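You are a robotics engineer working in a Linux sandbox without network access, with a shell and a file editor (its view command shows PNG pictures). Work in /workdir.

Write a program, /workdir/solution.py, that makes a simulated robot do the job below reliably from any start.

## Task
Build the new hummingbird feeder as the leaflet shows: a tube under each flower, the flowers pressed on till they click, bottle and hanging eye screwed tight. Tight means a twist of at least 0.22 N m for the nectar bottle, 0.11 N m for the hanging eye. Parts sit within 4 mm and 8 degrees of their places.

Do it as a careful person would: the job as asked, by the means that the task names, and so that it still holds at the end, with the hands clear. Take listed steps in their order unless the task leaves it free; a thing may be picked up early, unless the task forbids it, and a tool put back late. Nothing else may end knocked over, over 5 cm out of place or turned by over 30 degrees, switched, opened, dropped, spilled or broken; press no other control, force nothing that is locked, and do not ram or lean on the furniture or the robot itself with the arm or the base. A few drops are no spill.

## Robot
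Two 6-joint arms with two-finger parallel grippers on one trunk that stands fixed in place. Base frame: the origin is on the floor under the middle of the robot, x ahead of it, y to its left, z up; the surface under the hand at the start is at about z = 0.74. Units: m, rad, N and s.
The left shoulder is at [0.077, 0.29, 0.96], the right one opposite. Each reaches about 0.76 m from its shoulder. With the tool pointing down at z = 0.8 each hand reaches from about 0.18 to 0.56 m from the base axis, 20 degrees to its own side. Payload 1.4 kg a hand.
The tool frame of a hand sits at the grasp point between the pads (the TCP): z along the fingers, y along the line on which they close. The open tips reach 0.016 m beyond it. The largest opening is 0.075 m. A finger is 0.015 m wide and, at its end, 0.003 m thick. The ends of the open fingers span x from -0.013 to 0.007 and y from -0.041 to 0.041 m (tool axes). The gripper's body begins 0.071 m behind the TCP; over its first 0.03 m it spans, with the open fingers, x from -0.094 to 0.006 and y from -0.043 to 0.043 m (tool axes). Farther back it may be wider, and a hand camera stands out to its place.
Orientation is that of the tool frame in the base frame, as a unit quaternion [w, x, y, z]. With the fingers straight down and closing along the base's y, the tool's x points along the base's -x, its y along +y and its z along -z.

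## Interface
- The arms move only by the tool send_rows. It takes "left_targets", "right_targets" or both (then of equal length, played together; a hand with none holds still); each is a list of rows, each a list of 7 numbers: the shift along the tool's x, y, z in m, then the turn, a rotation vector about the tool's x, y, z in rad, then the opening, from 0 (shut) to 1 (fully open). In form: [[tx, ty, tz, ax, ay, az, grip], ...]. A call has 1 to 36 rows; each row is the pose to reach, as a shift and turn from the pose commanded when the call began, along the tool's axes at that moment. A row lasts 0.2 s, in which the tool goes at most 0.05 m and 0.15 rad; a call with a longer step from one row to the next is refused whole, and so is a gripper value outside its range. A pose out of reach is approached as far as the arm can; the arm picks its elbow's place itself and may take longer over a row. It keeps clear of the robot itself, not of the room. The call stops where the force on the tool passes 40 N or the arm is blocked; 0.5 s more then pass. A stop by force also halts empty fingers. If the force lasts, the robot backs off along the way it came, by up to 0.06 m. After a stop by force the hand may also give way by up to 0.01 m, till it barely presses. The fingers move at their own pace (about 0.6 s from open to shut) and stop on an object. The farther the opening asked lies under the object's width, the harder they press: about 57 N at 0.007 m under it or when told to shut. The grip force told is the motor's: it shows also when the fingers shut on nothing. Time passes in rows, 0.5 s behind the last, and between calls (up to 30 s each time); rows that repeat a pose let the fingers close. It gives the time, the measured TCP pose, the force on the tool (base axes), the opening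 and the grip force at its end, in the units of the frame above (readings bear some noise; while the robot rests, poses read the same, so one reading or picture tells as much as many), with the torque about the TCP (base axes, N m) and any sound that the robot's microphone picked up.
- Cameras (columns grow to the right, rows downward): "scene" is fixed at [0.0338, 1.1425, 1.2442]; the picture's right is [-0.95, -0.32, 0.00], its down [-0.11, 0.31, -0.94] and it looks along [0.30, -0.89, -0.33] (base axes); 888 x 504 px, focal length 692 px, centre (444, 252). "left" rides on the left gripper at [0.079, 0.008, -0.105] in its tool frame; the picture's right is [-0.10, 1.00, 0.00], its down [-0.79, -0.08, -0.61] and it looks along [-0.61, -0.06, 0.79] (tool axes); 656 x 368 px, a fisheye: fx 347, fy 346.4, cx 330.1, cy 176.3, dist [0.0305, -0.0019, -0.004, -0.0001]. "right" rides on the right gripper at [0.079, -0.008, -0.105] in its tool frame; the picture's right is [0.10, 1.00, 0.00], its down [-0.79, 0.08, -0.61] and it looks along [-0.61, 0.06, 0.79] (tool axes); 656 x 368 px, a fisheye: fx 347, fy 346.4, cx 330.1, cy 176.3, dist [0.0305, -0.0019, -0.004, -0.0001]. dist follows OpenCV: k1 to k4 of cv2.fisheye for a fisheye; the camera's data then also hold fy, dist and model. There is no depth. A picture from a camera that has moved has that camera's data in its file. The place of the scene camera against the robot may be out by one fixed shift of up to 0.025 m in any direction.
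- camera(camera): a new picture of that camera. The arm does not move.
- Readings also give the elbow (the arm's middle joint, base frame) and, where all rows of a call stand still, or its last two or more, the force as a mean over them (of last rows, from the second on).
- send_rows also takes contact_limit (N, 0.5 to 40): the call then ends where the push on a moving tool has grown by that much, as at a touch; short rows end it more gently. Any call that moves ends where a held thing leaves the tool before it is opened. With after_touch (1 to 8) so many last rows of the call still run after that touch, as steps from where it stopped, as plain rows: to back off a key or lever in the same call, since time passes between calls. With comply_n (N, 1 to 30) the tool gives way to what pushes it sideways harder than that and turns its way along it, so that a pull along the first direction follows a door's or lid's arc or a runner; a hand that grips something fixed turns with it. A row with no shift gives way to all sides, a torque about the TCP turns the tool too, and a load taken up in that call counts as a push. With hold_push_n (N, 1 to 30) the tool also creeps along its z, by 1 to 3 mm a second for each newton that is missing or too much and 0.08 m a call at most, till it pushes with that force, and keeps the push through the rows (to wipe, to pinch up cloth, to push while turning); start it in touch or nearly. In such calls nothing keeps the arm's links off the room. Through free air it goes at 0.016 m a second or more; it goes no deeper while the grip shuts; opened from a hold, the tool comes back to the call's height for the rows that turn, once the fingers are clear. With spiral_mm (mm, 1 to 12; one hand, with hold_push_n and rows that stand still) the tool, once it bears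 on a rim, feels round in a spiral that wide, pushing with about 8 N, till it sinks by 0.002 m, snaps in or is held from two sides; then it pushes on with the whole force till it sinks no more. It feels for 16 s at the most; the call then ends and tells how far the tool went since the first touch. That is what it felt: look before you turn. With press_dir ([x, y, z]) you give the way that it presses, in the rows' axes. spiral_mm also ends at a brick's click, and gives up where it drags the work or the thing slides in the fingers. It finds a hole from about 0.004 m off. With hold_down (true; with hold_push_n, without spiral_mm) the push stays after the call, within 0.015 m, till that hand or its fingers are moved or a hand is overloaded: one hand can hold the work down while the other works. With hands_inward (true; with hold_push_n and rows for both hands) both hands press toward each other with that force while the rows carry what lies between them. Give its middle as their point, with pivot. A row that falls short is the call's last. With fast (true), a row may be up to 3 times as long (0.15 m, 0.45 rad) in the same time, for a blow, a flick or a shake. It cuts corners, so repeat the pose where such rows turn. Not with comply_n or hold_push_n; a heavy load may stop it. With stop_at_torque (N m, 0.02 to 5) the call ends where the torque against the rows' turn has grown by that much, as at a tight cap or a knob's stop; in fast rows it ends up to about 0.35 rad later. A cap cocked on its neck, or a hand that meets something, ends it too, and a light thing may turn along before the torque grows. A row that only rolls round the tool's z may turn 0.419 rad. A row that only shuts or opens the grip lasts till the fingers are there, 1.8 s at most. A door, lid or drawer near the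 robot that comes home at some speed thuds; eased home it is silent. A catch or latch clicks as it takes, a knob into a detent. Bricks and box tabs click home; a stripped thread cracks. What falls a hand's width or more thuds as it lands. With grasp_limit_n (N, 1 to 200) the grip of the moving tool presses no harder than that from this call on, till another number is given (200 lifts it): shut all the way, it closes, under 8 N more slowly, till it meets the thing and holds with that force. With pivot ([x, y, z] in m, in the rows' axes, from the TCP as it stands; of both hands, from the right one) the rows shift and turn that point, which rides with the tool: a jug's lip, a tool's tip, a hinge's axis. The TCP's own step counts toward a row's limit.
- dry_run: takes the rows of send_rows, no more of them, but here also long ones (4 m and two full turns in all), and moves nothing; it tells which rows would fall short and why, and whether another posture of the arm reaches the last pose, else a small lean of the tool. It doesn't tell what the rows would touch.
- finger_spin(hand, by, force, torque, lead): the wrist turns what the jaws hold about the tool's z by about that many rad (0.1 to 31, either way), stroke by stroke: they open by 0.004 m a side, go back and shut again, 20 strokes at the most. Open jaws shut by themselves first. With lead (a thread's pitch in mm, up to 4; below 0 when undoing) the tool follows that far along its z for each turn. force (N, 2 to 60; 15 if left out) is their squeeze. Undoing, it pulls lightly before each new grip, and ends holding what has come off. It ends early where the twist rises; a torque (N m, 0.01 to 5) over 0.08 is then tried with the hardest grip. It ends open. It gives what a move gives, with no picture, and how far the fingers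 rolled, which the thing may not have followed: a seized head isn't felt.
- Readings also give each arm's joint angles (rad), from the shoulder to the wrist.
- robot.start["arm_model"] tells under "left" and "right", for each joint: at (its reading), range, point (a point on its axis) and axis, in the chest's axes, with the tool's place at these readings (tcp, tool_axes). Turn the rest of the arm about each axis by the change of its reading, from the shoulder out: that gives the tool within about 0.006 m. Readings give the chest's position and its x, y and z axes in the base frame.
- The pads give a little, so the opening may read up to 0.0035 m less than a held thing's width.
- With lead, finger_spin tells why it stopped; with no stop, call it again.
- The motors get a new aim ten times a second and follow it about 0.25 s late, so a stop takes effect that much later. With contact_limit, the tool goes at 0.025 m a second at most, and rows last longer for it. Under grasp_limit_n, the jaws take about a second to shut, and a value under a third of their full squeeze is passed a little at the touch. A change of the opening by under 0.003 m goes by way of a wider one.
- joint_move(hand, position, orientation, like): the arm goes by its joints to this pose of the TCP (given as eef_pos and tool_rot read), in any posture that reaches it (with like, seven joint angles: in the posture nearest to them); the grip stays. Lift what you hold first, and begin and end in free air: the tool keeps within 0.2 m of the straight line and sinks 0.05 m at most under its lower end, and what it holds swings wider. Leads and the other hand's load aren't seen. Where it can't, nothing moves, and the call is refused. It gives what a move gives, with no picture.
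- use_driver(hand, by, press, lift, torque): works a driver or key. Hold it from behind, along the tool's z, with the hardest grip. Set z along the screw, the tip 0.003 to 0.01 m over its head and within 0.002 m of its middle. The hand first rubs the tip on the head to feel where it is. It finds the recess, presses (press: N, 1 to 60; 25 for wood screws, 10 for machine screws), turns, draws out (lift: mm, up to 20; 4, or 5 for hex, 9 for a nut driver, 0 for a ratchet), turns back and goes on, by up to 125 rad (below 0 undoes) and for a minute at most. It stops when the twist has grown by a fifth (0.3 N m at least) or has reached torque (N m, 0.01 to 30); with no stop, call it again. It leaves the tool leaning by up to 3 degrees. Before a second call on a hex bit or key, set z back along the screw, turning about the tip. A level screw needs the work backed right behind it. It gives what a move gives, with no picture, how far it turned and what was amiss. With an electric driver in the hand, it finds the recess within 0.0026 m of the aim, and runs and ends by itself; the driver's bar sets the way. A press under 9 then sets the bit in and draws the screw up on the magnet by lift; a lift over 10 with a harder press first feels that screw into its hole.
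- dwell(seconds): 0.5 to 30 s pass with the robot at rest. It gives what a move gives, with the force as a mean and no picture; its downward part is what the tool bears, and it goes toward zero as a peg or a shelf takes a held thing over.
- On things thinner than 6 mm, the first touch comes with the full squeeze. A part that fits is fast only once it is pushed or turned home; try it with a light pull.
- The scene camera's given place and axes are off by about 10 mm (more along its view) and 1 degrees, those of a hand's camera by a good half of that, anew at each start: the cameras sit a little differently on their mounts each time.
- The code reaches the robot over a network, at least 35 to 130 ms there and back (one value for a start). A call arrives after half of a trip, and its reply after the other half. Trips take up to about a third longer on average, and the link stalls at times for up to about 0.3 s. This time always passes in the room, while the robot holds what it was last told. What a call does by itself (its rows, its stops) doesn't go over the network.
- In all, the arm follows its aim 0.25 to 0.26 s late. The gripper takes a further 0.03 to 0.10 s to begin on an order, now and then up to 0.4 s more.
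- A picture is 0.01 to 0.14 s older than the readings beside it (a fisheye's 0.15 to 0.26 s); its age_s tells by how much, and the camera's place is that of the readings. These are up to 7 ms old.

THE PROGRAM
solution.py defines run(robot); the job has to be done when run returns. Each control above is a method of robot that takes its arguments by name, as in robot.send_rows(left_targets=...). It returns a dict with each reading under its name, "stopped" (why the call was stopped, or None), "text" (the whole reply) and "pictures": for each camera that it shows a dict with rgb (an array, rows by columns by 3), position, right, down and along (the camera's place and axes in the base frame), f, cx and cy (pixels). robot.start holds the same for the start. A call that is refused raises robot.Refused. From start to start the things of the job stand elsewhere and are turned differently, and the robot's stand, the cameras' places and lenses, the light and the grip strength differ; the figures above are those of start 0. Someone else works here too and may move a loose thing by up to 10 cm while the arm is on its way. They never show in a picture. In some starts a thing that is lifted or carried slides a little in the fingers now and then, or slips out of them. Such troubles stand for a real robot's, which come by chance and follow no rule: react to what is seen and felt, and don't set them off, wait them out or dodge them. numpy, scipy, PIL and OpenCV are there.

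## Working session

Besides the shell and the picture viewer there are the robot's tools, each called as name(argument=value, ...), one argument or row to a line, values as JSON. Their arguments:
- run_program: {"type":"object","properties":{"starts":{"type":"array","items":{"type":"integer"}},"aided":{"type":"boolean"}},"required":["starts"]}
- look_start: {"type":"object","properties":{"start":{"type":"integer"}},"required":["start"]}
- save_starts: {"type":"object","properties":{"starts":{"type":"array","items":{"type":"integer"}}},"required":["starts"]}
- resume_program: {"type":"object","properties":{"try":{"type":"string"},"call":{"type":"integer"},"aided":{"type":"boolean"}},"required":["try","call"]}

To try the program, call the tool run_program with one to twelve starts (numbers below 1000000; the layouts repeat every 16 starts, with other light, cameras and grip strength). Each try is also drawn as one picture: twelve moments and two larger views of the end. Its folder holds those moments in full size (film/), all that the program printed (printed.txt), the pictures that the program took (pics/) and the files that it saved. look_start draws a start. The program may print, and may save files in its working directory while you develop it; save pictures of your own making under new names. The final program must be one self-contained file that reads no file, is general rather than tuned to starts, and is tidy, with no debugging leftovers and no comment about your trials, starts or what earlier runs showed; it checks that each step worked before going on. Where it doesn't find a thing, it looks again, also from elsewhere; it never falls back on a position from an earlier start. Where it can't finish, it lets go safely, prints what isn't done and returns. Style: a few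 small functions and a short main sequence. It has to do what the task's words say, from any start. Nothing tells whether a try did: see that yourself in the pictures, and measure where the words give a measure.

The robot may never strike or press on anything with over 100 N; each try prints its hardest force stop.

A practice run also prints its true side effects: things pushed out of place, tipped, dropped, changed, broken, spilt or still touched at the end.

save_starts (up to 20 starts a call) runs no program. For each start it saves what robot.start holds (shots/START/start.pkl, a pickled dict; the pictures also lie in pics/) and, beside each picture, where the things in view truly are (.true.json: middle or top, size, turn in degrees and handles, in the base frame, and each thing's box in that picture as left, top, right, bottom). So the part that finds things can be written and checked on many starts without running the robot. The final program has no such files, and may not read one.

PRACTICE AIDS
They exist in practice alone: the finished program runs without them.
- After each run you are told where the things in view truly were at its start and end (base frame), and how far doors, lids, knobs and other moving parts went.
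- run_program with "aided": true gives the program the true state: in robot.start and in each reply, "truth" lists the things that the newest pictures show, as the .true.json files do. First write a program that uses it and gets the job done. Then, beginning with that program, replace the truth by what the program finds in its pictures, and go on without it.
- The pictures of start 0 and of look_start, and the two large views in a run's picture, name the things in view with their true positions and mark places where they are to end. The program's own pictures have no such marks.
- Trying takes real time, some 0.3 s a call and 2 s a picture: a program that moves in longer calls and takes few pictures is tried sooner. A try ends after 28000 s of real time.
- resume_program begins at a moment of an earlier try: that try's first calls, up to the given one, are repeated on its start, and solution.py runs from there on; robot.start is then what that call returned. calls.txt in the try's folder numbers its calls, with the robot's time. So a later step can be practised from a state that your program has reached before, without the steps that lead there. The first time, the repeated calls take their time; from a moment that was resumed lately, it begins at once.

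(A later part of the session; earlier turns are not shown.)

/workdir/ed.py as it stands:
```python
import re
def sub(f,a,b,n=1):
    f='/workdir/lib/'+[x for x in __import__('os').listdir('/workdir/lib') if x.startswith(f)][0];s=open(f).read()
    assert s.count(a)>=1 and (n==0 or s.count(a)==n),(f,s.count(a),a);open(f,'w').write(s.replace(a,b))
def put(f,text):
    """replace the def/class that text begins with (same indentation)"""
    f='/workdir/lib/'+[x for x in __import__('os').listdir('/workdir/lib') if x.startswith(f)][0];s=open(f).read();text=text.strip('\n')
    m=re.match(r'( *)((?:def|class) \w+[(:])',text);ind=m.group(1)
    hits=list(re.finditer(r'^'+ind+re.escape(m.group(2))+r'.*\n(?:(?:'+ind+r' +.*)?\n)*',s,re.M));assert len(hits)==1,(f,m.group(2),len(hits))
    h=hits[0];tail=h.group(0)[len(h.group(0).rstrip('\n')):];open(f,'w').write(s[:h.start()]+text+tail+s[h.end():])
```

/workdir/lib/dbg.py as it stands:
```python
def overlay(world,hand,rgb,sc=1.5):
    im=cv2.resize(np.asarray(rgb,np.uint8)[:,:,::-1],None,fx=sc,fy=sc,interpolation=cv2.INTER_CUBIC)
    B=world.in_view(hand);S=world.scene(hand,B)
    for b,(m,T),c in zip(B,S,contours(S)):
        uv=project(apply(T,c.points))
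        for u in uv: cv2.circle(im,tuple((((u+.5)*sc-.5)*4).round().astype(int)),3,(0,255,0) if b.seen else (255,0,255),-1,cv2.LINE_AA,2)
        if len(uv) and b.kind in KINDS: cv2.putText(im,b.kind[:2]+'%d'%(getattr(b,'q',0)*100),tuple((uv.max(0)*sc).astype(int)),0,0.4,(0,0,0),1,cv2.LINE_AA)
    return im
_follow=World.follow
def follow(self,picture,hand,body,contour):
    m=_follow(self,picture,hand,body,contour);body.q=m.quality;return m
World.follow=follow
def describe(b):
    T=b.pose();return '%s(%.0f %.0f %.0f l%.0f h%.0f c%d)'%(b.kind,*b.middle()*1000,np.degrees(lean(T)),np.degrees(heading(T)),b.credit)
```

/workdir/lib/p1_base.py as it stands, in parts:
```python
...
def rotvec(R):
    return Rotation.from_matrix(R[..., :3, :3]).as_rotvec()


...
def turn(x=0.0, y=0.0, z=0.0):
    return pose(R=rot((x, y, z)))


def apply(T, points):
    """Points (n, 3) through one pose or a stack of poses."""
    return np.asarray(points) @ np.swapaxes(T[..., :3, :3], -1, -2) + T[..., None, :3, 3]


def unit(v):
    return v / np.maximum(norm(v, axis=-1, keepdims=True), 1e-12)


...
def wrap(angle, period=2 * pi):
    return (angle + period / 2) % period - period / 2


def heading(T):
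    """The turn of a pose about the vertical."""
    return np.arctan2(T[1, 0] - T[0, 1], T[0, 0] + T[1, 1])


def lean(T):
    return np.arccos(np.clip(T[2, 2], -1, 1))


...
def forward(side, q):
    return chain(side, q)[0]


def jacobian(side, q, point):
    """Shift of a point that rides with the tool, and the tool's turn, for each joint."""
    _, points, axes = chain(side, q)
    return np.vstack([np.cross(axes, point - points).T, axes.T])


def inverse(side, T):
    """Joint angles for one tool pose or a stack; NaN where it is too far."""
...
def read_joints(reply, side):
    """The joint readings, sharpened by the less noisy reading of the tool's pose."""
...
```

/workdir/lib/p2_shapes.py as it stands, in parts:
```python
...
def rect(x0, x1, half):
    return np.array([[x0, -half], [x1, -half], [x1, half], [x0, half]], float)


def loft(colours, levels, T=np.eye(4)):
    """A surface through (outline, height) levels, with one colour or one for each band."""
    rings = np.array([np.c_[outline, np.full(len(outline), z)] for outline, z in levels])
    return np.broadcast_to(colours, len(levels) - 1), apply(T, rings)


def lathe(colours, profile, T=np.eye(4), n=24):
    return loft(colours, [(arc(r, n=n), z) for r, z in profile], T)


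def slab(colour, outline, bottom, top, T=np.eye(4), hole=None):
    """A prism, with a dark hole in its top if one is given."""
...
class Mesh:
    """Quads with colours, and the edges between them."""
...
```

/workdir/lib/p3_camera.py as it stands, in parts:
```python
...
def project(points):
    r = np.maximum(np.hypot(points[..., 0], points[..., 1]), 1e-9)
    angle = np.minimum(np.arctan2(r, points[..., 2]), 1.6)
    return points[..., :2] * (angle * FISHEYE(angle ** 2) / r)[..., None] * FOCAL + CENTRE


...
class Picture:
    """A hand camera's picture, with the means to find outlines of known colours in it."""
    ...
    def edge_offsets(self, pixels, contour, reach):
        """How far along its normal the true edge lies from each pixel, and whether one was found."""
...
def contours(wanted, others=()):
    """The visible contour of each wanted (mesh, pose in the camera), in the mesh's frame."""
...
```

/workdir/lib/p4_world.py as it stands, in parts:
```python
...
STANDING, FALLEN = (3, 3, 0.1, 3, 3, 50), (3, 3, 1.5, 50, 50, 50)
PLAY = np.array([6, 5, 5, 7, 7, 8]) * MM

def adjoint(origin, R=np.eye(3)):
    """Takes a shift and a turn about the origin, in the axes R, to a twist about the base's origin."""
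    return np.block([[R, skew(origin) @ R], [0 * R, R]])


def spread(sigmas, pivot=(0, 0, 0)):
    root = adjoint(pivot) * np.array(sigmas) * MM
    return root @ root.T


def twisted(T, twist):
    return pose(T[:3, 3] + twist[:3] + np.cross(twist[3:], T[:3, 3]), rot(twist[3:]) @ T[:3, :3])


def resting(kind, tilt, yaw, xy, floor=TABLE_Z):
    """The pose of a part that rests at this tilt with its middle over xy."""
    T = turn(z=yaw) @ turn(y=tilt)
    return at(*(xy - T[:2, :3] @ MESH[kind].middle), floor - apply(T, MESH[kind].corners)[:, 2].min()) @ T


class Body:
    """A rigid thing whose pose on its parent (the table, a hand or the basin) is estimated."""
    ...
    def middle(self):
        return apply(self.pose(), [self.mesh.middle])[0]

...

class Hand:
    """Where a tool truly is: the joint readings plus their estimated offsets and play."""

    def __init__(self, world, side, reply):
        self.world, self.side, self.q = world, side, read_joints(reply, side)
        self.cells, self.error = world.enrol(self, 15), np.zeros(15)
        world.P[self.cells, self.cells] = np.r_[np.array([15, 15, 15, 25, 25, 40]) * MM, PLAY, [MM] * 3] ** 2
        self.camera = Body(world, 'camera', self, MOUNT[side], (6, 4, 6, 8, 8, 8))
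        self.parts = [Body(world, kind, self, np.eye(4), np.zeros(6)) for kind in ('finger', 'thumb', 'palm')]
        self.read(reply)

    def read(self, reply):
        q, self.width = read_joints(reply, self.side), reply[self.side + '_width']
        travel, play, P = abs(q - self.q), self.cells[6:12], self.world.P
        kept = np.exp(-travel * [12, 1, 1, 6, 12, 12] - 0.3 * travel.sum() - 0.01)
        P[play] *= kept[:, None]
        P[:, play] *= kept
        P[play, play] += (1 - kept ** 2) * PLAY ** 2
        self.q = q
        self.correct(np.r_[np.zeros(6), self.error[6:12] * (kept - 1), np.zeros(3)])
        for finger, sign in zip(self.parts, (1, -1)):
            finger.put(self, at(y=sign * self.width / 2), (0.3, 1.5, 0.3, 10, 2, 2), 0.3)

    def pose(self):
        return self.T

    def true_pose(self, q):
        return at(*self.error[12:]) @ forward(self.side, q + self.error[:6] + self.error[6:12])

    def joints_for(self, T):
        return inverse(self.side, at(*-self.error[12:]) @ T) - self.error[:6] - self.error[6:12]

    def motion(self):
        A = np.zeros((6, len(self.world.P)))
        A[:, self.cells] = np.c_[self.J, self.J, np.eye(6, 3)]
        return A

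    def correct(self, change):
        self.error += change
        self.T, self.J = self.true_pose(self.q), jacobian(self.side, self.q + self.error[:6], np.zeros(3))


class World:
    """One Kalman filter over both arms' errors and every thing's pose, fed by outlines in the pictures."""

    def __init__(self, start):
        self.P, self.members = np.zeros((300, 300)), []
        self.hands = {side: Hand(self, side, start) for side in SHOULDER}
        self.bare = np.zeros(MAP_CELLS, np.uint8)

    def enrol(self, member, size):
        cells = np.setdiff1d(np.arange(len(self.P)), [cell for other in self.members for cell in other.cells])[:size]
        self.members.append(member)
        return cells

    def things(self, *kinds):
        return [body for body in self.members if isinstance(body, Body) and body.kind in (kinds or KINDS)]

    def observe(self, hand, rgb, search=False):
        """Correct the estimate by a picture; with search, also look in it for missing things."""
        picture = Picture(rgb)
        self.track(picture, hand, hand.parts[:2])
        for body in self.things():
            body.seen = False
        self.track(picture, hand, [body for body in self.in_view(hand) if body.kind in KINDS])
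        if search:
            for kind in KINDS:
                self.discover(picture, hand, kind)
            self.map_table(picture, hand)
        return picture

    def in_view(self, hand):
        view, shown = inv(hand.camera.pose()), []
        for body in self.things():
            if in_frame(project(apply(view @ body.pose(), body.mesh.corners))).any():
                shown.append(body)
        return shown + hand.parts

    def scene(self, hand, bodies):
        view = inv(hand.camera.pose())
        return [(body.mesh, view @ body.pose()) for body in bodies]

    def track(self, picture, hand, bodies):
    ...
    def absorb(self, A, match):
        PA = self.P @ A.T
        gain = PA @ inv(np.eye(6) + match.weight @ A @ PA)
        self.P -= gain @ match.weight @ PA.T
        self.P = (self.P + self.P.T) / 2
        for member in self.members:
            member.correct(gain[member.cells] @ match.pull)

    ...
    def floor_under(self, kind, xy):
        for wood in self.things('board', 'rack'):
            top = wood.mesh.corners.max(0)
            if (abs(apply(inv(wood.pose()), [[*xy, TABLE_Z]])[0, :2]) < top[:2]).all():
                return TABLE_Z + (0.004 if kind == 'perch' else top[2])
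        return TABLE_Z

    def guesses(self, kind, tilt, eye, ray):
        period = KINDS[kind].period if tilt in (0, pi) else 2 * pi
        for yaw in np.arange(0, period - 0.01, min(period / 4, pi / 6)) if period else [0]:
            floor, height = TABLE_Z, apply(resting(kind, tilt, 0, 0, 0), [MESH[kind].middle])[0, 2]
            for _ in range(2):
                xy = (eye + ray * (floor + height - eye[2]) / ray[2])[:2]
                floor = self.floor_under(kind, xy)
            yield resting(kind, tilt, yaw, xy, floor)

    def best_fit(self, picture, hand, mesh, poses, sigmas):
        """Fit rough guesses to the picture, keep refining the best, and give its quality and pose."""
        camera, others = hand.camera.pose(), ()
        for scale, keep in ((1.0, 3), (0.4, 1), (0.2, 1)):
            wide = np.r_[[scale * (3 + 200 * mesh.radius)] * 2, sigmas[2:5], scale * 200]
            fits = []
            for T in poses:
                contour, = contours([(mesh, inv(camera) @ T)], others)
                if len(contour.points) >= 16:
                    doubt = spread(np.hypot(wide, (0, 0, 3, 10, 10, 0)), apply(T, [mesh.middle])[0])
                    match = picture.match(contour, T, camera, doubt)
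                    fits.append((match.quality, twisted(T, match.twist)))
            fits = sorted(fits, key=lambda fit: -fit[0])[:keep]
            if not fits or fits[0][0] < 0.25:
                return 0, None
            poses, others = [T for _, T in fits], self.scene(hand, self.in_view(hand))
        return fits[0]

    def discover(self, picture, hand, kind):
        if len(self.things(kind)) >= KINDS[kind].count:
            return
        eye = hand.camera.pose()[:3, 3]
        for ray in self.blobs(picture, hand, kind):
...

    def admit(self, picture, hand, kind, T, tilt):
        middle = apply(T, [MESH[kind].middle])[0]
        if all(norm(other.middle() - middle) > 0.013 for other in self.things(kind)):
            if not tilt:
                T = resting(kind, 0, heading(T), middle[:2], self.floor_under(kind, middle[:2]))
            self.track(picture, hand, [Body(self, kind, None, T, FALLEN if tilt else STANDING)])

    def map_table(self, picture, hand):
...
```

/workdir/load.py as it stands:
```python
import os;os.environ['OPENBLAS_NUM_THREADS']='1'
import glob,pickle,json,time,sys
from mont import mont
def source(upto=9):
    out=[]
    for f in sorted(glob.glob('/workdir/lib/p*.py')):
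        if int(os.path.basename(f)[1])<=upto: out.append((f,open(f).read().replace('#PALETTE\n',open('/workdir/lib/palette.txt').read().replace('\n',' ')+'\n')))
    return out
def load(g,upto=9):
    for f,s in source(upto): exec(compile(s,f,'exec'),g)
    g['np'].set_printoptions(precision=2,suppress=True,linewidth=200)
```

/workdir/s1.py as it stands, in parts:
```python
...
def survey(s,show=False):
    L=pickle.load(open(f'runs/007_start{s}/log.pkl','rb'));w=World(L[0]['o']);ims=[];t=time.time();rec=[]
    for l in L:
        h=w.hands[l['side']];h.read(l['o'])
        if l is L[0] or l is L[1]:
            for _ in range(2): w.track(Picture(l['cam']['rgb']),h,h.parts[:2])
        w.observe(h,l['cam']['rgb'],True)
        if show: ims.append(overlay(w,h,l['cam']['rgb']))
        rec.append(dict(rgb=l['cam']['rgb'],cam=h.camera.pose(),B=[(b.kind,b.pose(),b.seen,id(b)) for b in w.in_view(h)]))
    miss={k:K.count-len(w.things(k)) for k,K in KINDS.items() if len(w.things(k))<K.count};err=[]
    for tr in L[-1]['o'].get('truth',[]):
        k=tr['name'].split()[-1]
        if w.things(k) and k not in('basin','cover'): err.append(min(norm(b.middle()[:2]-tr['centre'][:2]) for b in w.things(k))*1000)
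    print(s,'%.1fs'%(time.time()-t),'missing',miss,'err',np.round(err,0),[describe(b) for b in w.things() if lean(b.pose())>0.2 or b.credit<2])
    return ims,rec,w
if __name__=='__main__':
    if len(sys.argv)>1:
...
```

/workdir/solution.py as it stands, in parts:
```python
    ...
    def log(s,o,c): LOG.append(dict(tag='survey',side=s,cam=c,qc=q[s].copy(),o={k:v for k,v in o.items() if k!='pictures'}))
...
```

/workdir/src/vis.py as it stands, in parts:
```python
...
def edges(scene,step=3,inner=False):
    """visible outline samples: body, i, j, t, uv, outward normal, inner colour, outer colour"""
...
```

```bash
cd /workdir; cat > s4.py <<'E'
from s1 import *
for k in ('rack','board','eye','bottle'): del KINDS[k]
OUT={}
P0=PLAY.copy()
for s in (18,19,20,21,22,25,26,27,29,31):
    PLAY[:]=P0*3
    L=pickle.load(open(f'runs/007_start{s}/log.pkl','rb'));w=World(L[0]['o']);pinned=set()
    for rep in range(2):
      for i,l in enumerate(L):
        h=w.hands[l['side']];h.read(l['o'])
        if i<2:
            for _ in range(2): w.track(Picture(l['cam']['rgb']),h,h.parts[:2])
        w.observe(h,l['cam']['rgb'],rep==0)
        for tr in L[-1]['o']['truth']:
            k=tr['name'].split()[-1]
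            if k in('tube','ring','moat','perch','flower') and w.things(k) and tr['name'] not in pinned:
                b=min(w.things(k),key=lambda b:norm(b.middle()[:2]-tr['centre'][:2]));e=tr['centre'][:2]-b.middle()[:2]
                if norm(e)<0.02 and lean(b.T)<.1 and b.credit>1:
                    A=np.zeros((6,300));A[:,b.cells]=np.eye(6);W=np.diag([1,1,0,0,0,0])/(0.0015 if k=='flower' else 0.0005)**2;w.absorb(A,Match(0,W,W@np.r_[e,0,0,0,0],1));pinned.add(tr['name'])
        if rep:
            T0=forward(h.side,h.q);D=inv(T0)@h.T;OUT.setdefault((s,h.side),[]).append((h.q,l['qc'],h.T.copy(),inv(MOUNT[h.side])@h.camera.T))
            if s in(19,29,20): print(s,i,h.side[0],h.q.round(1),'world mm',((h.T-T0)[:3,3]*1000).round(),'tool mm',(D[:3,3]*1000).round(),(rotvec(D)*1000).round(),'q',((inverse(h.side,h.T)-h.q)*1000).round())
pickle.dump(OUT,open('err.pkl','wb'))
E
python3 s4.py | sort -k1,1 -k3,3 -s
```

```text
19 0 l [-0.5  0.2  1.4  1.5  0.  -0.5] world mm [-4. 31.  1.] tool mm [ 4. 31. -1.] [  1. -37.  19.] q [ 74. -98. 105. -41. -13.  93.]
19 2 l [ 0.5  0.   1.8  1.3 -0.   1.4] world mm [-15.  34.   1.] tool mm [36.  9. -0.] [-57.   0.  13.] q [129. -29.  27. -58.  -2. 143.]
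19 4 l [-0.6  0.1  1.8  1.2  0.   0.8] world mm [-3. 28.  1.] tool mm [28.  2. -1.] [-31.  -8.  14.] q [ 69. -92.  89. -26. -14.  84.]
19 5 l [-0.4  0.4  1.3  1.2 -0.  -0.1] world mm [-4. 33.  1.] tool mm [14. 30. -4.] [ -9. -35.  26.] q [  68. -103.  142.  -74.    3.   93.]
19 6 l [-0.1  0.2  1.7  1.2 -0.  -1.2] world mm [-8. 33.  2.] tool mm [-28.  20.  -1.] [ 37. -30.  21.] q [ 97. -72.  73. -48. -11. 119.]
19 7 l [0.2 0.4 1.4 1.2 0.  0.1] world mm [-11.  36.   5.] tool mm [10. 36. -6.] [-24. -38.  18.] q [ 90. -56.  59. -43.   2. 105.]
19 1 r [-0.5  0.1  1.8  1.2  0.  -0.4] world mm [15. 22. -9.] tool mm [-15.  22.   9.] [  9. -99. -34.] q [  75.  -67.   95. -122.  -30.   41.]
19 3 r [-0.5  0.   1.8  1.3  0.  -1.4] world mm [17. 19. -6.] tool mm [-25.  -1.   6.] [ 81. -47. -40.] q [  68.  -63.   84. -108.  -32.   28.]
19 8 r [ 0.6  0.1  1.8  1.3 -0.  -0.8] world mm [-1. 41. -5.] tool mm [-40.   7.   5.] [ 63. -93. -40.] q [ 105.  -17.   26. -121.  -18.   66.]
19 9 r [0.4 0.4 1.3 1.2 0.  0.1] world mm [-2. 45.  2.] tool mm [-13.  43.   1.] [-35. -98. -37.] q [  97.  -24.   33. -110.    1.   57.]
19 10 r [0.1 0.2 1.7 1.2 0.  1.2] world mm [ 7. 34.  4.] tool mm [29. 19. -4.] [-100.   -6.  -37.] q [ 93. -44.  41. -94. -19.  56.]
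19 11 r [-0.1  0.4  1.4  1.2 -0.  -0.1] world mm [13. 31. -2.] tool mm [-13.  31.   4.] [ -23. -103.  -41.] q [  75.  -59.   93. -135.  -18.   34.]
20 0 l [-0.6  0.4  1.5  1.3 -0.  -0.6] world mm [ 3. 14. -2.] tool mm [-3. 14.  2.] [-75.  75.   1.] q [ 26.  79. -87. 111. -24.  25.]
20 2 l [ 0.5  0.   1.8  1.3 -0.   1.4] world mm [-3. -2.  3.] tool mm [ 0. -4. -3.] [79. 17.  9.] q [ -5.  58. -67.  89.  -5.   3.]
20 4 l [-0.6  0.1  1.8  1.3  0.   0.8] world mm [ 3. 12.  0.] tool mm [11.  5. -0.] [71. 82. -1.] q [ 33.  85. -75.  98. -16.  31.]
20 5 l [-0.4  0.4  1.3  1.2 -0.  -0.1] world mm [-4.  8. -3.] tool mm [7. 7. 2.] [-27. 107.  11.] q [   7.   86. -112.  135.  -17.   16.]
20 6 l [-0.1  0.2  1.7  1.2 -0.  -1.2] world mm [-5. -2. -2.] tool mm [3. 4. 2.] [-101.   19.   11.] q [-13.  78. -81. 105. -13.  -4.]
20 7 l [0.2 0.4 1.4 1.2 0.  0.1] world mm [-9. -7. -2.] tool mm [ 9. -7.  0.] [  9. 108.   1.] q [-17.  70. -85. 123.  -8. -14.]
20 1 r [-0.7  0.1  1.8  1.3  0.  -0.7] world mm [-0.  0. -0.] tool mm [0. 0. 0.] [-26.  -6. -46.] q [ -8.   4.  -5.  13. -24. -54.]
20 3 r [-0.6  0.   1.8  1.3  0.  -1.4] world mm [-1. -3. -1.] tool mm [ 3. -1.  1.] [-12. -29. -46.] q [-27.   4.  -7.  13. -30. -73.]
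20 8 r [ 0.6  0.1  1.8  1.3 -0.  -0.8] world mm [ 0. -1. -0.] tool mm [ 1. -0.  0.] [-13.  -1. -47.] q [ -3.   2.  -1.   8.  -9. -50.]
20 9 r [0.4 0.4 1.3 1.2 0.  0.1] world mm [-3. -1. -1.] tool mm [3. 0. 0.] [ -8.   7. -58.] q [  4.  -5.  12.   0.  -8. -54.]
20 10 r [0.1 0.2 1.7 1.2 0.  1.2] world mm [-3.  2. -1.] tool mm [ 3. -2.  1.] [ -2.   9. -55.] q [  4.  -1.   7.  -5.  -9. -52.]
20 11 r [-0.1  0.4  1.4  1.2 -0.  -0.1] world mm [-3.  1. -1.] tool mm [3. 1. 0.] [-15.   3. -50.] q [ -0.  -7.  12.   1. -15. -50.]
29 0 l [-0.2  0.3  1.5  1.3 -0.  -0.2] world mm [-2.  6.  1.] tool mm [ 2.  6. -1.] [-52.  67.  52.] q [ -7.  63. -72.  86. -38.  43.]
29 2 l [ 0.5  0.   1.8  1.3 -0.   1.4] world mm [  2. -10.  -1.] tool mm [-10.  -5.   1.] [80. 29. 52.] q [-47.  56. -47.  75. -15.   3.]
29 4 l [-0.6  0.1  1.8  1.3  0.   0.8] world mm [ 4. 12.  0.] tool mm [11.  6. -0.] [41. 83. 52.] q [ 17.  60. -49.  74. -37.  67.]
29 5 l [-0.4  0.4  1.3  1.2 -0.  -0.1] world mm [-4.  8. -4.] tool mm [7. 6. 3.] [-44.  75.  63.] q [ -9.  54. -60.  85. -40.  52.]
29 6 l [-0.1  0.2  1.7  1.2 -0.  -1.3] world mm [-5. -0. -2.] tool mm [2. 4. 2.] [-85. -13.  62.] q [-26.  62. -65.  80. -40.  34.]
29 7 l [0.2 0.4 1.4 1.2 0.  0.1] world mm [-5. -4. -1.] tool mm [ 5. -4. -0.] [-15.  80.  54.] q [-27.  55. -71.  92. -31.  27.]
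29 1 r [-0.5  0.1  1.8  1.3  0.  -0.5] world mm [-3. -4. -2.] tool mm [ 3. -4.  2.] [ 13. -32.  28.] q [-23. -30.  37. -41.  -2.   5.]
29 3 r [-0.5  0.   1.8  1.3  0.  -1.4] world mm [-3. -6. -0.] tool mm [ 7. -1.  1.] [32. -9. 26.] q [-28. -25.  26. -35.  -6.  -2.]
29 8 r [ 0.6  0.1  1.8  1.3 -0.  -0.8] world mm [-2.  1.  0.] tool mm [-1.  2. -0.] [40. -8. 28.] q [ 17. -31.  31. -34.  22.  45.]
29 9 r [0.4 0.4 1.3 1.2 0.  0.1] world mm [-3.  3.  1.] tool mm [ 1.  4. -2.] [ 15. -34.  20.] q [ 15. -39.  51. -44.  22.  34.]
29 10 r [0.1 0.2 1.7 1.2 0.  1.2] world mm [ 2.  1. -2.] tool mm [0. 2. 2.] [-28. -32.  26.] q [ 13. -30.  39. -46.  22.  38.]
29 11 r [-0.1  0.4  1.4  1.2 -0.  -0.1] world mm [-2. -0.  1.] tool mm [ 1. -0. -2.] [ 15. -31.  27.] q [ -0. -38.  46. -41.  11.  28.]
```

```bash
cd /workdir; cat > e.py <<'E'
from ed import *
sub('p4','''        world.P[self.cells, self.cells] = np.r_[np.array([15, 15, 15, 25, 25, 40]) * MM, PLAY, [MM] * 3] ** 2
''','''        world.P[self.cells, self.cells] = np.r_[[0.008] * 6, PLAY, [MM] * 3] ** 2
        root = inv(jacobian(side, self.q, forward(side, self.q)[:3, 3])) * np.repeat([0.005, 0.05], 3)
        world.P[np.ix_(self.cells[:6], self.cells[:6])] += root @ root.T
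''')
E
python3 e.py; sed -i "s/'moat','perch','flower')/'moat','flower')/; s/if s in(19,29,20): print.*/pass/; s/P0\*3/P0*2/" s4.py; python3 s4.py; cat > s5.py <<'E'
from s1 import *
O=pickle.load(open('err.pkl','rb'))
for (s,side),v in O.items():
    v=sorted(enumerate(v),key=lambda a:a[1][0][0]);idx=[a for a,_ in v];v=[b for _,b in v]
    E=np.array([inverse(side,T)-q for q,qc,T,M in v])*1000
    W=np.array([np.r_[rot((0,0,-q[0]))@(T-forward(side,q))[:3,3],rot((0,0,-q[0]))@rotvec(T@inv(forward(side,q)))] for q,qc,T,M in v])*1000
    f=lambda a:' '.join('%3.0f'%x for x in a)
    print(s,side[0],''.join(map(str,idx)),'|',' | '.join(f(W[:,k]) for k in range(6)))
E
python3 s5.py
```

```text
18 l 203451 |  -4  -3  -4  -0  -4  -4 |   1   3   2  -2  -3  -9 |  -1   1  -2   3  -0  -2 | -50 -44 -49 -53 -60 -66 |  44  40  43  38  41  43 |  36  33  16  28  23  34
18 r 154302 |   6   2  -0   2   2   6 |  -6  -0   2   5   4   4 |  -4   1  -2   2  -2  -1 |  15 -18 -15 -21 -15  -8 | -60 -59 -64 -57 -65 -64 |  68  56  67  63  57  61
19 l 203451 |  -4  -8  -3   0   2   6 |  14  17  20  20  22  21 |   0   0   0   2   4   1 |  16  18  18  17  19   5 | -31 -36 -36 -46 -42 -51 | -14 -18 -23 -21 -14 -13
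19 r 105432 |  12  11  20  17  22  23 |  20  21  23  22  24  18 |  -7 -12  -3   1   0  -6 |  35  35  27  20  19  20 | -100 -103 -106 -106 -103 -111 |  30  29  43  34  42  38
20 l 023451 | -12  -5  -6  -4  -8  -2 |  -3  16   3  -1  -4   5 |  -1   8  -1   3  -0  11 |  21   7  21   8   7  -1 | 105 119 113 116 117 109 |  27  -4   1 -10  -2  -7
20 r 015432 |   3   2  -2  -3  -4  -2 |  -1  -1  -2   0  -2  -3 |  -3  -2  -1  -1  -1  -1 |  30  22   6   6  -2  11 |  -0  -1   2   2   6   4 |  54  48  55  58  61  50
21 l 203451 |  -1   1  -1   0  -3  -2 |  -1  -2  -3   0  -0  -1 |   2  -1   2   1   4   2 |  36  40  26  34  20  28 | -18 -17 -14 -21 -16 -18 |  38  38  37  31  46  34
21 r 154302 |   7   1  -3   1   0   6 |  -7  -2   2   6   3   4 |  -1   1  -1   3  -1   1 |  -7 -38 -31 -39 -28 -20 | -67 -64 -70 -63 -73 -72 |  97  86  97  91  89  92
22 l 234501 |  -3  -5  -1  -4  -2  -4 |   4   1   0  -3  -3  -6 |  -2  -5  -0  -0   2   0 |  10   5   3  -3  -1  -4 |  41  34  28  33  30  34 |  22  13  13  18  21  22
22 r 105432 |   1  -1  -3  -2  -2   1 |   1  -0   1   3  -0  -4 |  -2  -0  -1  -4  -1  -0 | -10 -19 -27 -38 -33 -27 |  12  11  15  12  14   9 |  44  42  32  42  39  42
25 l 203451 |   2   0  -0  -2  -2   0 |  -7  -5  -5  -3  -1   0 |  -2  -2  -0   1   3   2 |   1   0  -0  -7  -5 -16 | -37 -41 -39 -45 -41 -41 | -19 -23 -32 -27 -26 -21
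25 r 154302 |   4  -0  -3  -1  -1   1 |   4   2   1  -1  -3  -5 | -11  -4  -5  -3  -3  -4 |  31 -10 -10 -25 -17  -4 |   5   2   0   6   6  -0 |  81  70  79  75  73  73
26 l 023451 |  -2  -3  -3  -1  -3  -3 |   1   2  -1  -0  -2  -2 |  -2  -1  -1   1   2   0 |   4  -5 -11 -10 -20 -21 |  17  13  13   6  11   6 |  35  35  24  28  33  37
26 r 154302 |  -1  -2   2  -2   0  -3 |  -3   1  -1   2   1  -0 |  -1   1  -1   0  -1   0 |   6   0  -6   1 -10 -10 |  -9 -11 -14 -11 -16 -12 | -35 -35 -27 -27 -37 -34
27 l 023451 |  -5  -1  -3  -3  -3   0 |   7   5   2  -2  -2  -6 |  -5   0  -1   0   1   0 |  19   8  16   6   9 -13 |  48  45  44  37  38  42 | -47 -44 -54 -53 -47 -54
27 r 154032 |  -1  -3  -1  -2  -2  -1 |  -4   0   0  -2   2  -2 |  -2  -0  -3  -2   1   1 | -18 -34 -44 -39 -43 -47 | -18 -19 -29 -27 -20 -21 |  14   7  18  11  13  12
29 l 230451 |  -2  -6  -2  -4  -5  -1 |  12   6   6  -1  -3  -9 |   2  -4   1  -2  -0  -0 |  35  48  37  39  37  13 |  90  82  79  79  79  91 | -47 -51 -48 -58 -46 -54
29 r 105432 |   1   0   1   4   1   1 |  -4  -2   1   1   4   1 |  -1  -3   1  -3   1  -1 |   4   2  -6 -20 -14 -21 | -36 -41 -33 -39 -34 -36 | -23 -25 -26 -21 -19 -24
31 l 230451 |   0  -1  -0  -2  -2  -1 |  -3  -3  -2  -2  -1  -3 |  -3  -1  -2   1   1  -2 | -13 -10 -10 -13 -20 -31 | -21 -22 -27 -29 -25 -25 |  -2 -14  -2 -10  -7  -0
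31 r 154302 |   2  -1  -0  -1  -0  -1 |   2   1  -1   2   1  -2 |  -6  -2  -2  -1  -1  -1 |  12   5   1  -1  -9   2 | -11  -9 -16  -8 -12 -13 |  18   3   9  10   3   5
```

```bash
cd /workdir; cat > e.py <<'E'
from ed import *
sub('p4','''        world.P[self.cells, self.cells] = np.r_[[0.008] * 6, PLAY, [MM] * 3] ** 2
        root = inv(jacobian(side, self.q, forward(side, self.q)[:3, 3])) * np.repeat([0.005, 0.05], 3)
        world.P[np.ix_(self.cells[:6], self.cells[:6])] += root @ root.T
''','''        root = np.diag(np.r_[OFFSETS, PLAY, [0.004] * 3])
        root[12:, :6] = -jacobian(side, self.q, forward(side, self.q)[:3, 3])[:3] * OFFSETS
        world.P[np.ix_(self.cells, self.cells)] = root @ root.T
''')
sub('p4','PLAY = np','OFFSETS = np.array([20, 25, 25, 35, 35, 45]) * MM\nPLAY = np')
E
python3 e.py; sed -i "s/P0\*2/P0/" s4.py; cat >> s4.py <<'E'
E
python3 - <<'E'
s=open('/workdir/s4.py').read()
s=s.replace("            pass\n","            PL.append((h.side,i,h.q,h.error[6:12]*1000))\n    for h,l in zip(w.hands.values(),L):\n        q0=read_joints(l['o'],h.side);qn=np.array([0,.3,1.9,.95,0,0]);h.error[6:12]=0;print(s,h.side[0],(h.error[:6]*1000).round(),(h.error[12:]*1000).round(),[((h.true_pose(q)-forward(h.side,q))[:3,3]*1000).round() for q in (q0,qn)])\n").replace("OUT={}","OUT={};PL=[]")
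s+="for i in range(12):\n    v=[p for p in PL if p[1]==i];print(i,v[0][0],v[0][2].round(1),np.median([p[3] for p in v],0).round(),np.std([p[3] for p in v],0).round())\n"
open('/workdir/s4.py','w').write(s)
E
python3 s4.py; python3 s1.py
```

```text
18 l [ 15.  -0. -12.  56.  53. -12.] [ 9.  2. -5.] [array([-2.,  3.,  2.]), array([ 0., -3.,  1.])]
18 r [  5.   2. -22. -40.   8. -53.] [-16.   1.  -5.] [array([-3.,  5., -2.]), array([ 1., -1., -2.])]
19 l [ -5.  -9. -27.  -8. -10.  38.] [-10.  -3.  -8.] [array([-4., -4., -1.]), array([ 2., -1., -1.])]
19 r [ -8. -60.  -5. -40. -26. -16.] [-13.   2. -19.] [array([-3., -2., -5.]), array([ 3.,  3., -3.])]
20 l [-27. -35.  22.  44.  34.  66.] [24. -9.  2.] [array([ 2., -9., 10.]), array([  9., -19.,   9.])]
20 r [  2.  -2.  -5.  15. -17. -53.] [ 3. -2. -3.] [array([ 4.,  0., -2.]), array([ 2., -1., -1.])]
21 l [-11.  -7. -10.   2. -33. -46.] [-4. -1. -3.] [array([-1., -2.,  1.]), array([-0., -0.,  1.])]
21 r [ 16.  -2. -20. -47.  23. -76.] [-17.  -1.  -5.] [array([-3.,  3., -2.]), array([ 1., -3., -2.])]
22 l [ -8.  -5. -26.  65.  -2. -25.] [  7.   2. -10.] [array([-2., -3., -1.]), array([ 1., -1., -1.])]
22 r [ 10. -11.   7.  15.  23. -32.] [ 4.  3. -4.] [array([-1.,  1., -2.]), array([-1.,  0., -2.])]
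25 l [ -2.  -2. -48.   8.   6.  24.] [-12.  -0. -12.] [array([-4., -6., -1.]), array([ 2., -1., -2.])]
25 r [  6. -13.   7.   9.   6. -69.] [ 3.  2. -6.] [array([-0., -2., -4.]), array([ 0., -0., -4.])]
26 l [ -0.  -2.   8.   4.   7. -30.] [2. 1. 2.] [array([-1.,  1.,  1.]), array([-2., -1.,  1.])]
26 r [  4.   0. -28.  15.   5.  35.] [-4. -3. -7.] [array([-2., -0., -1.]), array([ 2., -1., -1.])]
27 l [-7. -1. 21. 23. -6. 44.] [ 9. -2.  3.] [array([ 1.,  7., -1.]), array([-3., -1.,  1.])]
27 r [ 17.  -2. -13.  -7.  37.   0.] [-7. -1. -5.] [array([-2., -3., -2.]), array([-0., -2., -2.])]
29 l [-22.  -7.   3.  86. -33.  33.] [19. -0. -5.] [array([-2.,  5.,  1.]), array([-1.,  1.,  1.])]
29 r [  7.  -1. -17. -18.  11.  30.] [-9. -1. -5.] [array([-1., -4., -2.]), array([ 1.,  0., -3.])]
31 l [  3.  -8. -21.   4.  16.   9.] [-6. -0. -8.] [array([-2., -3., -1.]), array([ 1., -2., -2.])]
31 r [  6. -13.  -4.   6.   1.  -1.] [-1. -1. -7.] [array([-2., -0., -2.]), array([ 0.,  0., -2.])]
0 left [-0.5  0.3  1.4  1.4  0.  -0.5] [ 0.  1.  2. -2. -4. -1.] [2. 2. 2. 3. 3. 2.]
1 right [ 0.5  0.1  1.6  1.4 -0.   0.5] [-0.  0. -0. -1.  3.  2.] [10.  2.  2.  5.  5.  7.]
2 left [ 0.5  0.   1.8  1.3 -0.   1.4] [-1. -2. -2.  2.  9. -3.] [1. 1. 1. 2. 3. 2.]
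3 right [-0.5  0.   1.8  1.3 -0.  -1.4] [-3.  3.  1. -1. -9. -3.] [5. 1. 2. 6. 7. 4.]
4 left [-0.6  0.1  1.8  1.3  0.   0.8] [ 3.  3.  0. -0. -2.  0.] [2. 2. 1. 1. 2. 2.]
5 left [-0.4  0.4  1.3  1.2 -0.  -0.1] [-2.  0.  2.  1. -1.  5.] [1. 4. 3. 4. 4. 1.]
6 left [-0.1  0.2  1.7  1.2 -0.  -1.2] [-1. -2. -1. -0. -0.  3.] [2. 1. 1. 1. 3. 2.]
7 left [0.1 0.4 1.4 1.2 0.  0.1] [ 2. -3. -1.  3.  4. -1.] [3. 1. 1. 2. 2. 4.]
8 right [ 0.6  0.1  1.8  1.3 -0.  -0.8] [-4. -1. -1.  1.  3. -2.] [2. 2. 1. 2. 4. 3.]
9 right [0.4 0.4 1.3 1.2 0.  0.1] [ 2. -1. -0.  2.  4. -1.] [2. 2. 1. 3. 3. 3.]
10 right [0.1 0.2 1.7 1.2 0.  1.2] [ 4.  1.  0. -3.  5.  2.] [4. 2. 2. 1. 4. 4.]
11 right [-0.1  0.4  1.4  1.2 -0.  -0.1] [ 1. -1.  2.  3. -0.  5.] [5. 3. 1. 5. 3. 5.]
18 5.5s missing {} err [ 8.  6.  9.  6.  6.  7.  5.  7.  8.  8.  6. 12.  6.  8.] ['bottle(606 -101 768 l89 h82 c2)']
19 11.0s missing {} err [13. 14. 11. 14. 14. 13. 15. 13. 12. 13. 13. 15. 14. 14.] []
20 10.8s missing {'perch': 1} err [22. 24. 23. 21. 21. 21. 24. 20. 25. 19. 22. 23. 25. 27.] ['flower(338 -352 750 l0 h42 c1)', 'rack(418 -422 749 l0 h-5 c1)', 'eye(329 -320 761 l0 h44 c1)']
21 4.3s missing {} err [ 2.  4.  2.  5.  3.  4.  2.  4. 99.  4.  2.  3.  3.  3.] ['tube(366 -591 745 l82 h-94 c2)']
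22 4.1s missing {'bottle': 1} err [ 3.  2. 61.  2.  2.  2.  3.  2.  2.  2.  4.  3.  1.  2.] ['tube(511 -445 743 l81 h-98 c2)']
25 5.9s missing {'rack': 1} err [140.   5.   6.   4.   6.   5.   5.   5.   5.   5.   5.   7.   4.   6.] ['tube(258 259 756 l0 h-3 c1)', 'tube(367 -441 743 l82 h99 c2)']
26 5.6s missing {} err [  2.   4.   1.   3.   1.   4.   1.   4. 230.   4.   2.   2.   2.   1.] ['tube(267 -596 744 l84 h-86 c2)']
27 3.6s missing {'eye': 1} err [60.  3.  5.  3.  4.  3.  3.  4.  4.  4.  2.  3.  4.  4.] ['bottle(345 -220 767 l89 h-175 c2)', 'tube(279 -61 745 l83 h-99 c2)', 'tube(469 -610 740 l83 h103 c2)']
29 7.3s missing {'rack': 1, 'bottle': 1} err [  1.   4.   2.   4. 111.   5.   1.   6. 212.   6.   3.   3.   3.   3.] ['tube(516 -546 743 l81 h-101 c2)', 'flower(247 -23 750 l0 h27 c1)', 'tube(369 -532 756 l175 h89 c1)']
31 4.5s missing {} err [3. 1. 2. 1. 3. 0. 0. 1. 1. 0. 3. 3. 1. 1.] []
```

```bash
cd /workdir; cat > e.py <<'E'
from ed import *
put('p4','''
class Hand:
    """Where a tool truly is: the joint readings plus their estimated offsets and play."""

    def __init__(self, world, side, reply, earlier):
        self.world, self.side, self.q = world, side, read_joints(reply, side)
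        self.cells, self.error = world.enrol(self, 15), np.zeros(15)
        world.P[self.cells, self.cells] = np.r_[OFFSETS, PLAY, [0.003] * 3] ** 2
        self.camera = Body(world, 'camera', self, MOUNT[side], (6, 4, 6, 8, 8, 8))
        self.parts = [Body(world, kind, self, np.eye(4), np.zeros(6)) for kind in ('finger', 'thumb', 'palm')]
        if earlier:
            self.error[:6], self.camera.T = earlier.hands[side].error[:6], earlier.hands[side].camera.T
        self.read(reply)

    def read(self, reply):
        q, self.width = read_joints(reply, self.side), reply[self.side + '_width']
        travel, play, P = abs(q - self.q), self.cells[6:12], self.world.P
        kept = np.exp(-travel * [12, 1, 1, 6, 12, 12] - 0.3 * travel.sum() - 0.01)
        P[play] *= kept[:, None]
        P[:, play] *= kept
        P[play, play] += (1 - kept ** 2) * PLAY ** 2
        self.q = q
        self.correct(np.r_[np.zeros(6), self.error[6:12] * (kept - 1), np.zeros(3)])
        for finger, sign in zip(self.parts, (1, -1)):
            finger.put(self, at(y=sign * self.width / 2), (0.3, 1.5, 0.3, 10, 2, 2), 0.3)

    def pose(self):
        return self.T

    def true_pose(self, q):
        return at(*self.shift) @ forward(self.side, q + self.error[:6] + self.error[6:12])

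    def joints_for(self, T):
        return inverse(self.side, at(*-self.shift) @ T) - self.error[:6] - self.error[6:12]

    def motion(self):
        J, A = jacobian(self.side, self.q + self.error[:6], -self.shift), np.zeros((6, len(self.world.P)))
        A[:, self.cells] = np.c_[J, J, np.eye(6, 3)]
        A[:3, self.cells[:6]] -= jacobian(self.side, Q_MIDDLE + self.error[:6], MIDDLE[self.side] - self.shift)[:3]
        return A

    def correct(self, change):
        self.error += change
        self.shift = self.error[12:] + MIDDLE[self.side] - forward(self.side, Q_MIDDLE + self.error[:6])[:3, 3]
        self.T = self.true_pose(self.q)
''')
sub('p4','''OFFSETS = np.array([20, 25, 25, 35, 35, 45]) * MM
PLAY = np.array([6, 5, 5, 7, 7, 8]) * MM
''','''OFFSETS, PLAY = np.array([12, 15, 22, 40, 30, 45]) * MM, np.array([4, 3, 3, 5, 6, 6]) * MM
# In the middle of its workspace the tool's position reads about right, whatever the joints' offsets.
Q_MIDDLE = np.array([0, 0.3, 1.8, 1.05, 0, 0])
MIDDLE = {side: forward(side, Q_MIDDLE)[:3, 3] for side in SHOULDER}
''')
sub('p4','def __init__(self, start):','def __init__(self, start, earlier=None):')
sub('p4','Hand(self, side, start)','Hand(self, side, start, earlier)')
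sub('p4','search=False','search=()');sub('p4','''            for kind in KINDS:
                self.discover''','''            for kind in search:
                self.discover''')
sub('p4','with search, also look in it for missing things','also look in it for missing things of the kinds in search')
put('p4','''
    def guesses(self, kind, tilt, eye, ray):
        period = KINDS[kind].period if tilt in (0, pi) else 2 * pi
        yaws = np.arange(0, period - 0.01, min(period / 4, pi / 6)) if period else [0]
        return [self.rest_on_ray(kind, tilt, yaw, eye, ray) for yaw in yaws]

    def rest_on_ray(self, kind, tilt, yaw, eye, ray):
        floor, height = TABLE_Z, apply(resting(kind, tilt, 0, 0, 0), [MESH[kind].middle])[0, 2]
        for _ in range(2):
            xy = (eye + ray * (floor + height - eye[2]) / ray[2])[:2]
            floor = self.floor_under(kind, xy)
        return resting(kind, tilt, yaw, xy, floor)
''')
put('p4','''
    def admit(self, picture, hand, kind, T, tilt):
        middle, eye = apply(T, [MESH[kind].middle])[0], hand.camera.pose()[:3, 3]
        T = self.rest_on_ray(kind, tilt, heading(T @ turn(y=-tilt)), eye, middle - eye)
        if all(norm(other.pose()[:3, 3] - T[:3, 3]) > 0.013 for other in self.things(kind)):
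            self.track(picture, hand, [Body(self, kind, None, T, FALLEN if tilt else STANDING)])
''')
put('p4','''
    def best_fit(self, picture, hand, mesh, poses, sigmas):
        """Fit rough guesses to the picture, keep refining the best, and give its quality and pose."""
        camera, others = hand.camera.pose(), ()
        A = inv(adjoint(poses[0][:3, 3])) @ hand.camera.motion()
        sigmas = np.hypot(sigmas, np.sqrt(np.diag(A @ self.P @ A.T)) / MM)
        for scale, keep in ((1.0, 3), (0.5, 1), (0.25, 1)):
            fits = []
            for T in poses:
                contour, = contours([(mesh, inv(camera) @ T)], others)
                if len(contour.points) >= 16:
                    middle = apply(T, [mesh.middle])[0]
                    doubt = spread([3 + 200 * mesh.radius] * 2 + [1, *sigmas[3:5], 200], middle)
                    doubt[:3, :3] += np.outer(*[unit(middle - camera[:3, 3]) * sigmas[2] * MM] * 2)
                    match = picture.match(contour, T, camera, doubt * scale ** 2)
                    fits.append((match.quality, twisted(T, match.twist)))
            fits = sorted(fits, key=lambda fit: -fit[0])[:keep]
            if not fits or fits[0][0] < 0.25:
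                return 0, None
            poses, others = [T for _, T in fits], self.scene(hand, self.in_view(hand))
        return fits[0]
''')
s=open('s1.py').read()
s=s.replace('''    for l in L:
        h=w.hands[l['side']];h.read(l['o'])
''','''    for i,l in enumerate(L):
        h=w.hands[l['side']];h.read(l['o'])
        if i<2: w.track(Picture(l['cam']['rgb']),h,h.parts[:2])
        w.observe(h,l['cam']['rgb'],('basin','cover','ring'))
    w=World(L[0]['o'],w)
    for l in L:
        h=w.hands[l['side']];h.read(l['o'])
''').replace("""        if l is L[0] or l is L[1]:
            for _ in range(2): w.track(Picture(l['cam']['rgb']),h,h.parts[:2])
""","").replace("['rgb'],True)","['rgb'],KINDS)")
open('s1.py','w').write(s)
E
python3 e.py; python3 s1.py
cat > shapefit.py <<'E'
from s1 import *
R=pickle.load(open(sys.argv[1] if len(sys.argv)>1 else 'rec.pkl','rb'))
def flower(rs=11,zp=11,zt=18,d=9.5,rp=6.3,rc=4,zc=19):
    a=wrap(np.arange(40)*pi/20,2*pi/5);P=arc(d*np.cos(a)+np.sqrt(np.maximum(rp**2-(d*np.sin(a))**2,.1)),n=40)
    return [loft([SHADE]+[YELLOW]*5+[RED],[(arc(r,n=40),z) for r,z in((0,0),(7.5,0),(rs,0),(rs,zp))]+[(P,zp),(P,zt),(arc(rc,n=40),zc),(P*0,20)])]
def bottle(rc=15,zc=13,rn=14,rb=27,z1=32,z2=92,rt=20,z3=100,rd=19,z4=103,rr=3,z5=140): return [lathe([RED]*3+[GLASS]*4+[RED]*2+[STEEL]*2,[(0,0),(rc,0),(rc,zc),(rn,zc),(rb,z1),(rb,z2),(rt,z3),(rd,z3),(rd,z4),(rr,z4),(rr,z5),(0,z5)])]
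def eye(rb=7,zb=12,R=11,r=2.5,zr=28): return [lathe(BRASS,[(0,0),(rb,0),(rb,zb),(0,zb)],n=16),lathe(BRASS,np.vstack([arc(r,n=10),arc(r,n=10)[:2]])+[R,0],at(z=zr)@turn(x=pi/2))]
def rack(w=22,l=116,h=18): return [slab(WOOD,rect(-w,w,l),0,h)]
def board(w=36,l=73,h=10): return [slab(WOOD,rect(-w,w,l),0,h)]
def perch(t=2.5,w=6.15,r=3.85,l=28,z=37): return [slab(GREEN,rect(-t,t,w),0,36),slab(GREEN,arc(r,n=16),-l,l,at(z=z)@turn(x=pi/2))]
for rec in R.values():
    for r in rec: r['pic']=Picture(r['rgb'])
def fit(f,sel=lambda T:True):
    kind=f.__name__;x0=np.array(f.__defaults__,float);x=x0.copy();B={}
    for s,rec in R.items():
        for r in rec[2:]:
            for k,T,seen,i in r['B']:
                if k==kind and seen and sel(T): B.setdefault((s,i),dict(v=[]))['v'].append(r);B[s,i]['T']=T
    B={k:b for k,b in B.items() if len(b['v'])>2};n=len(x)
    for reach in (6,4,3,2,2):
        M=Mesh(f(*x));dM=[Mesh(f(*(x+e*0.01))).corners-M.corners for e in np.eye(n)];H=np.eye(n)/9;G=(x0-x)/9;res=[]
        a,b_=M.corners[M.edges[:,0]],M.corners[M.edges[:,1]];L2=np.maximum(((b_-a)**2).sum(1),1e-12)
        for (s,i),b in B.items():
            T=b['T'];C=spread(np.hypot(FALLEN if lean(T)>.3 else STANDING,.01),T[:3,3]);h=np.zeros((n+6,n+6));g=np.zeros(n+6);h[n:,n:]=inv(C)
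            for r in b['v']:
                V=inv(r['cam']);c,=contours([(M,V@T)],[(MESH[k],V@U) for k,U,_,j in r['B'] if j!=i])
                if len(c.points)<10: continue
                t=np.clip(((c.points[:,None]-a)*(b_-a)).sum(2)/L2,0,1);e=norm(a+t[...,None]*(b_-a)-c.points[:,None],axis=2).argmin(1);t=t[np.arange(len(e)),e][:,None]
                uv=project(apply(V@T,c.points));d=lambda T,P:((project(apply(V@T,P))-uv)*c.normals).sum(1)
                J=np.array([d(T,c.points+m[M.edges[e,0]]*(1-t)+m[M.edges[e,1]]*t)/0.01 for m in dM]+[d(twisted(T,v*1e-5),c.points)/1e-5 for v in np.eye(6)]).T
                off,ok=r['pic'].edge_offsets(uv,c,reach);w=ok/((reach/3)**2+off**2)/3;h+=J.T@(J*w[:,None]);g+=J.T@(w*off);res+=list(np.where(ok,off,np.nan))
            b['h'],b['g']=h,g;K=h[:n,n:]@inv(h[n:,n:]);H+=h[:n,:n]-K@h[n:,:n];G+=g[:n]-K@g[n:]
        dx=np.linalg.solve(H,G);x+=dx
        for b in B.values(): b['T']=twisted(b['T'],np.linalg.solve(b['h'][n:,n:],b['g'][n:]-b['h'][n:,:n]@dx))
    print(kind,len(B),'found %.2f med %.2f'%(np.mean(~np.isnan(res)),np.nanmedian(np.abs(res))),' '.join('%s=%.1f(%.1f)'%v for v in zip(f.__code__.co_varnames,x,np.sqrt(np.diag(inv(H))))))
if __name__=='__main__':
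    for f in (flower,bottle,eye,board,perch): fit(f)
    fit(rack,lambda T:T[1,3]>0);fit(rack,lambda T:T[1,3]<0)
E
python3 shapefit.py
```

```text
18 6.5s missing {} err [1. 2. 1. 2. 1. 3. 1. 3. 2. 3. 2. 5. 3. 2.] ['moat(469 416 752 l178 h135 c2)', 'bottle(606 -91 768 l89 h84 c2)']
19 10.2s missing {} err [3. 1. 1. 1. 4. 2. 5. 2. 3. 3. 4. 6. 3. 3.] []
20 8.7s missing {} err [  1.   1.   1.   0.   1.   0. 179.   1.   1.   1.   2.   1.   0.   0.] ['tube(607 -595 746 l83 h104 c2)']
21 6.2s missing {'eye': 1} err [ 2.  4.  3.  4.  3.  5.  2.  5. 98.  5.  5.  2.  6.  2.] ['tube(356 -588 744 l82 h-89 c2)']
22 4.7s missing {'rack': 1, 'bottle': 1} err [0. 1. 1. 1. 1. 3. 1. 2. 1. 2. 1. 1. 1. 1.] ['tube(251 228 756 l0 h-0 c1)']
25 5.5s missing {} err [144.   0.   1.   0.   2.   0.   1.   1.   2.   1.   1.   2.   0.   1.] ['tube(254 254 756 l0 h-3 c1)', 'tube(366 -447 744 l82 h100 c2)']
26 4.8s missing {} err [  0.   2.   1.   2.   1.   1.   1.   1. 230.   1.   2.   1.   0.   1.] ['tube(267 -591 746 l82 h-87 c2)']
27 3.1s missing {'eye': 1} err [57.  2.  1.  2.  1.  2.  1.  1.  1.  2.  1.  0.  1.  1.] ['bottle(344 -217 765 l88 h-177 c2)', 'tube(279 -57 746 l82 h-99 c2)', 'tube(345 -651 744 l82 h-81 c2)']
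29 6.1s missing {'rack': 1, 'bottle': 1} err [  0.   1.   0.   1.   1.   2.   0.   2. 213.   1.   1.   0.   1.   1.] ['tube(365 -542 746 l82 h99 c1)']
31 6.4s missing {} err [125.   5.   3.   5.   4.   4.   4.   6.   2.   7.   4.   4.   2.   6.] ['moat(668 462 753 l0 h0 c1)', 'tube(301 429 756 l0 h-3 c1)', 'perch(303 -333 764 l0 h76 c1)', 'tube(260 -452 746 l82 h-87 c1)']
flower 37 found 0.93 med 0.33 rs=11.3(0.1) zp=13.1(0.2) zt=18.0(0.1) d=9.2(0.1) rp=6.9(0.1) rc=3.8(0.1) zc=17.2(0.1)
bottle 7 found 0.85 med 0.42 rc=16.0(0.1) zc=14.3(0.3) rn=15.4(0.3) rb=28.0(0.1) z1=33.3(0.3) z2=91.4(0.3) rt=22.4(0.4) z3=97.2(0.2) rd=19.5(0.1) z4=100.1(0.2) rr=2.6(0.1) z5=134.2(0.4)
eye 7 found 0.96 med 0.40 rb=7.4(0.1) zb=11.4(0.7) R=11.6(0.1) r=2.6(0.1) zr=26.3(0.2)
board 7 found 0.99 med 0.31 w=34.7(0.1) l=74.2(0.1) h=10.9(0.2)
perch 23 found 0.93 med 0.35 t=2.5(0.3) w=6.1(0.1) r=3.9(0.0) l=27.5(0.1) z=37.4(0.1)
rack 10 found 0.99 med 0.38 w=21.9(0.0) l=115.6(0.1) h=17.7(0.2)
rack 6 found 0.96 med 0.34 w=22.0(0.1) l=115.6(0.1) h=17.0(0.3)
```

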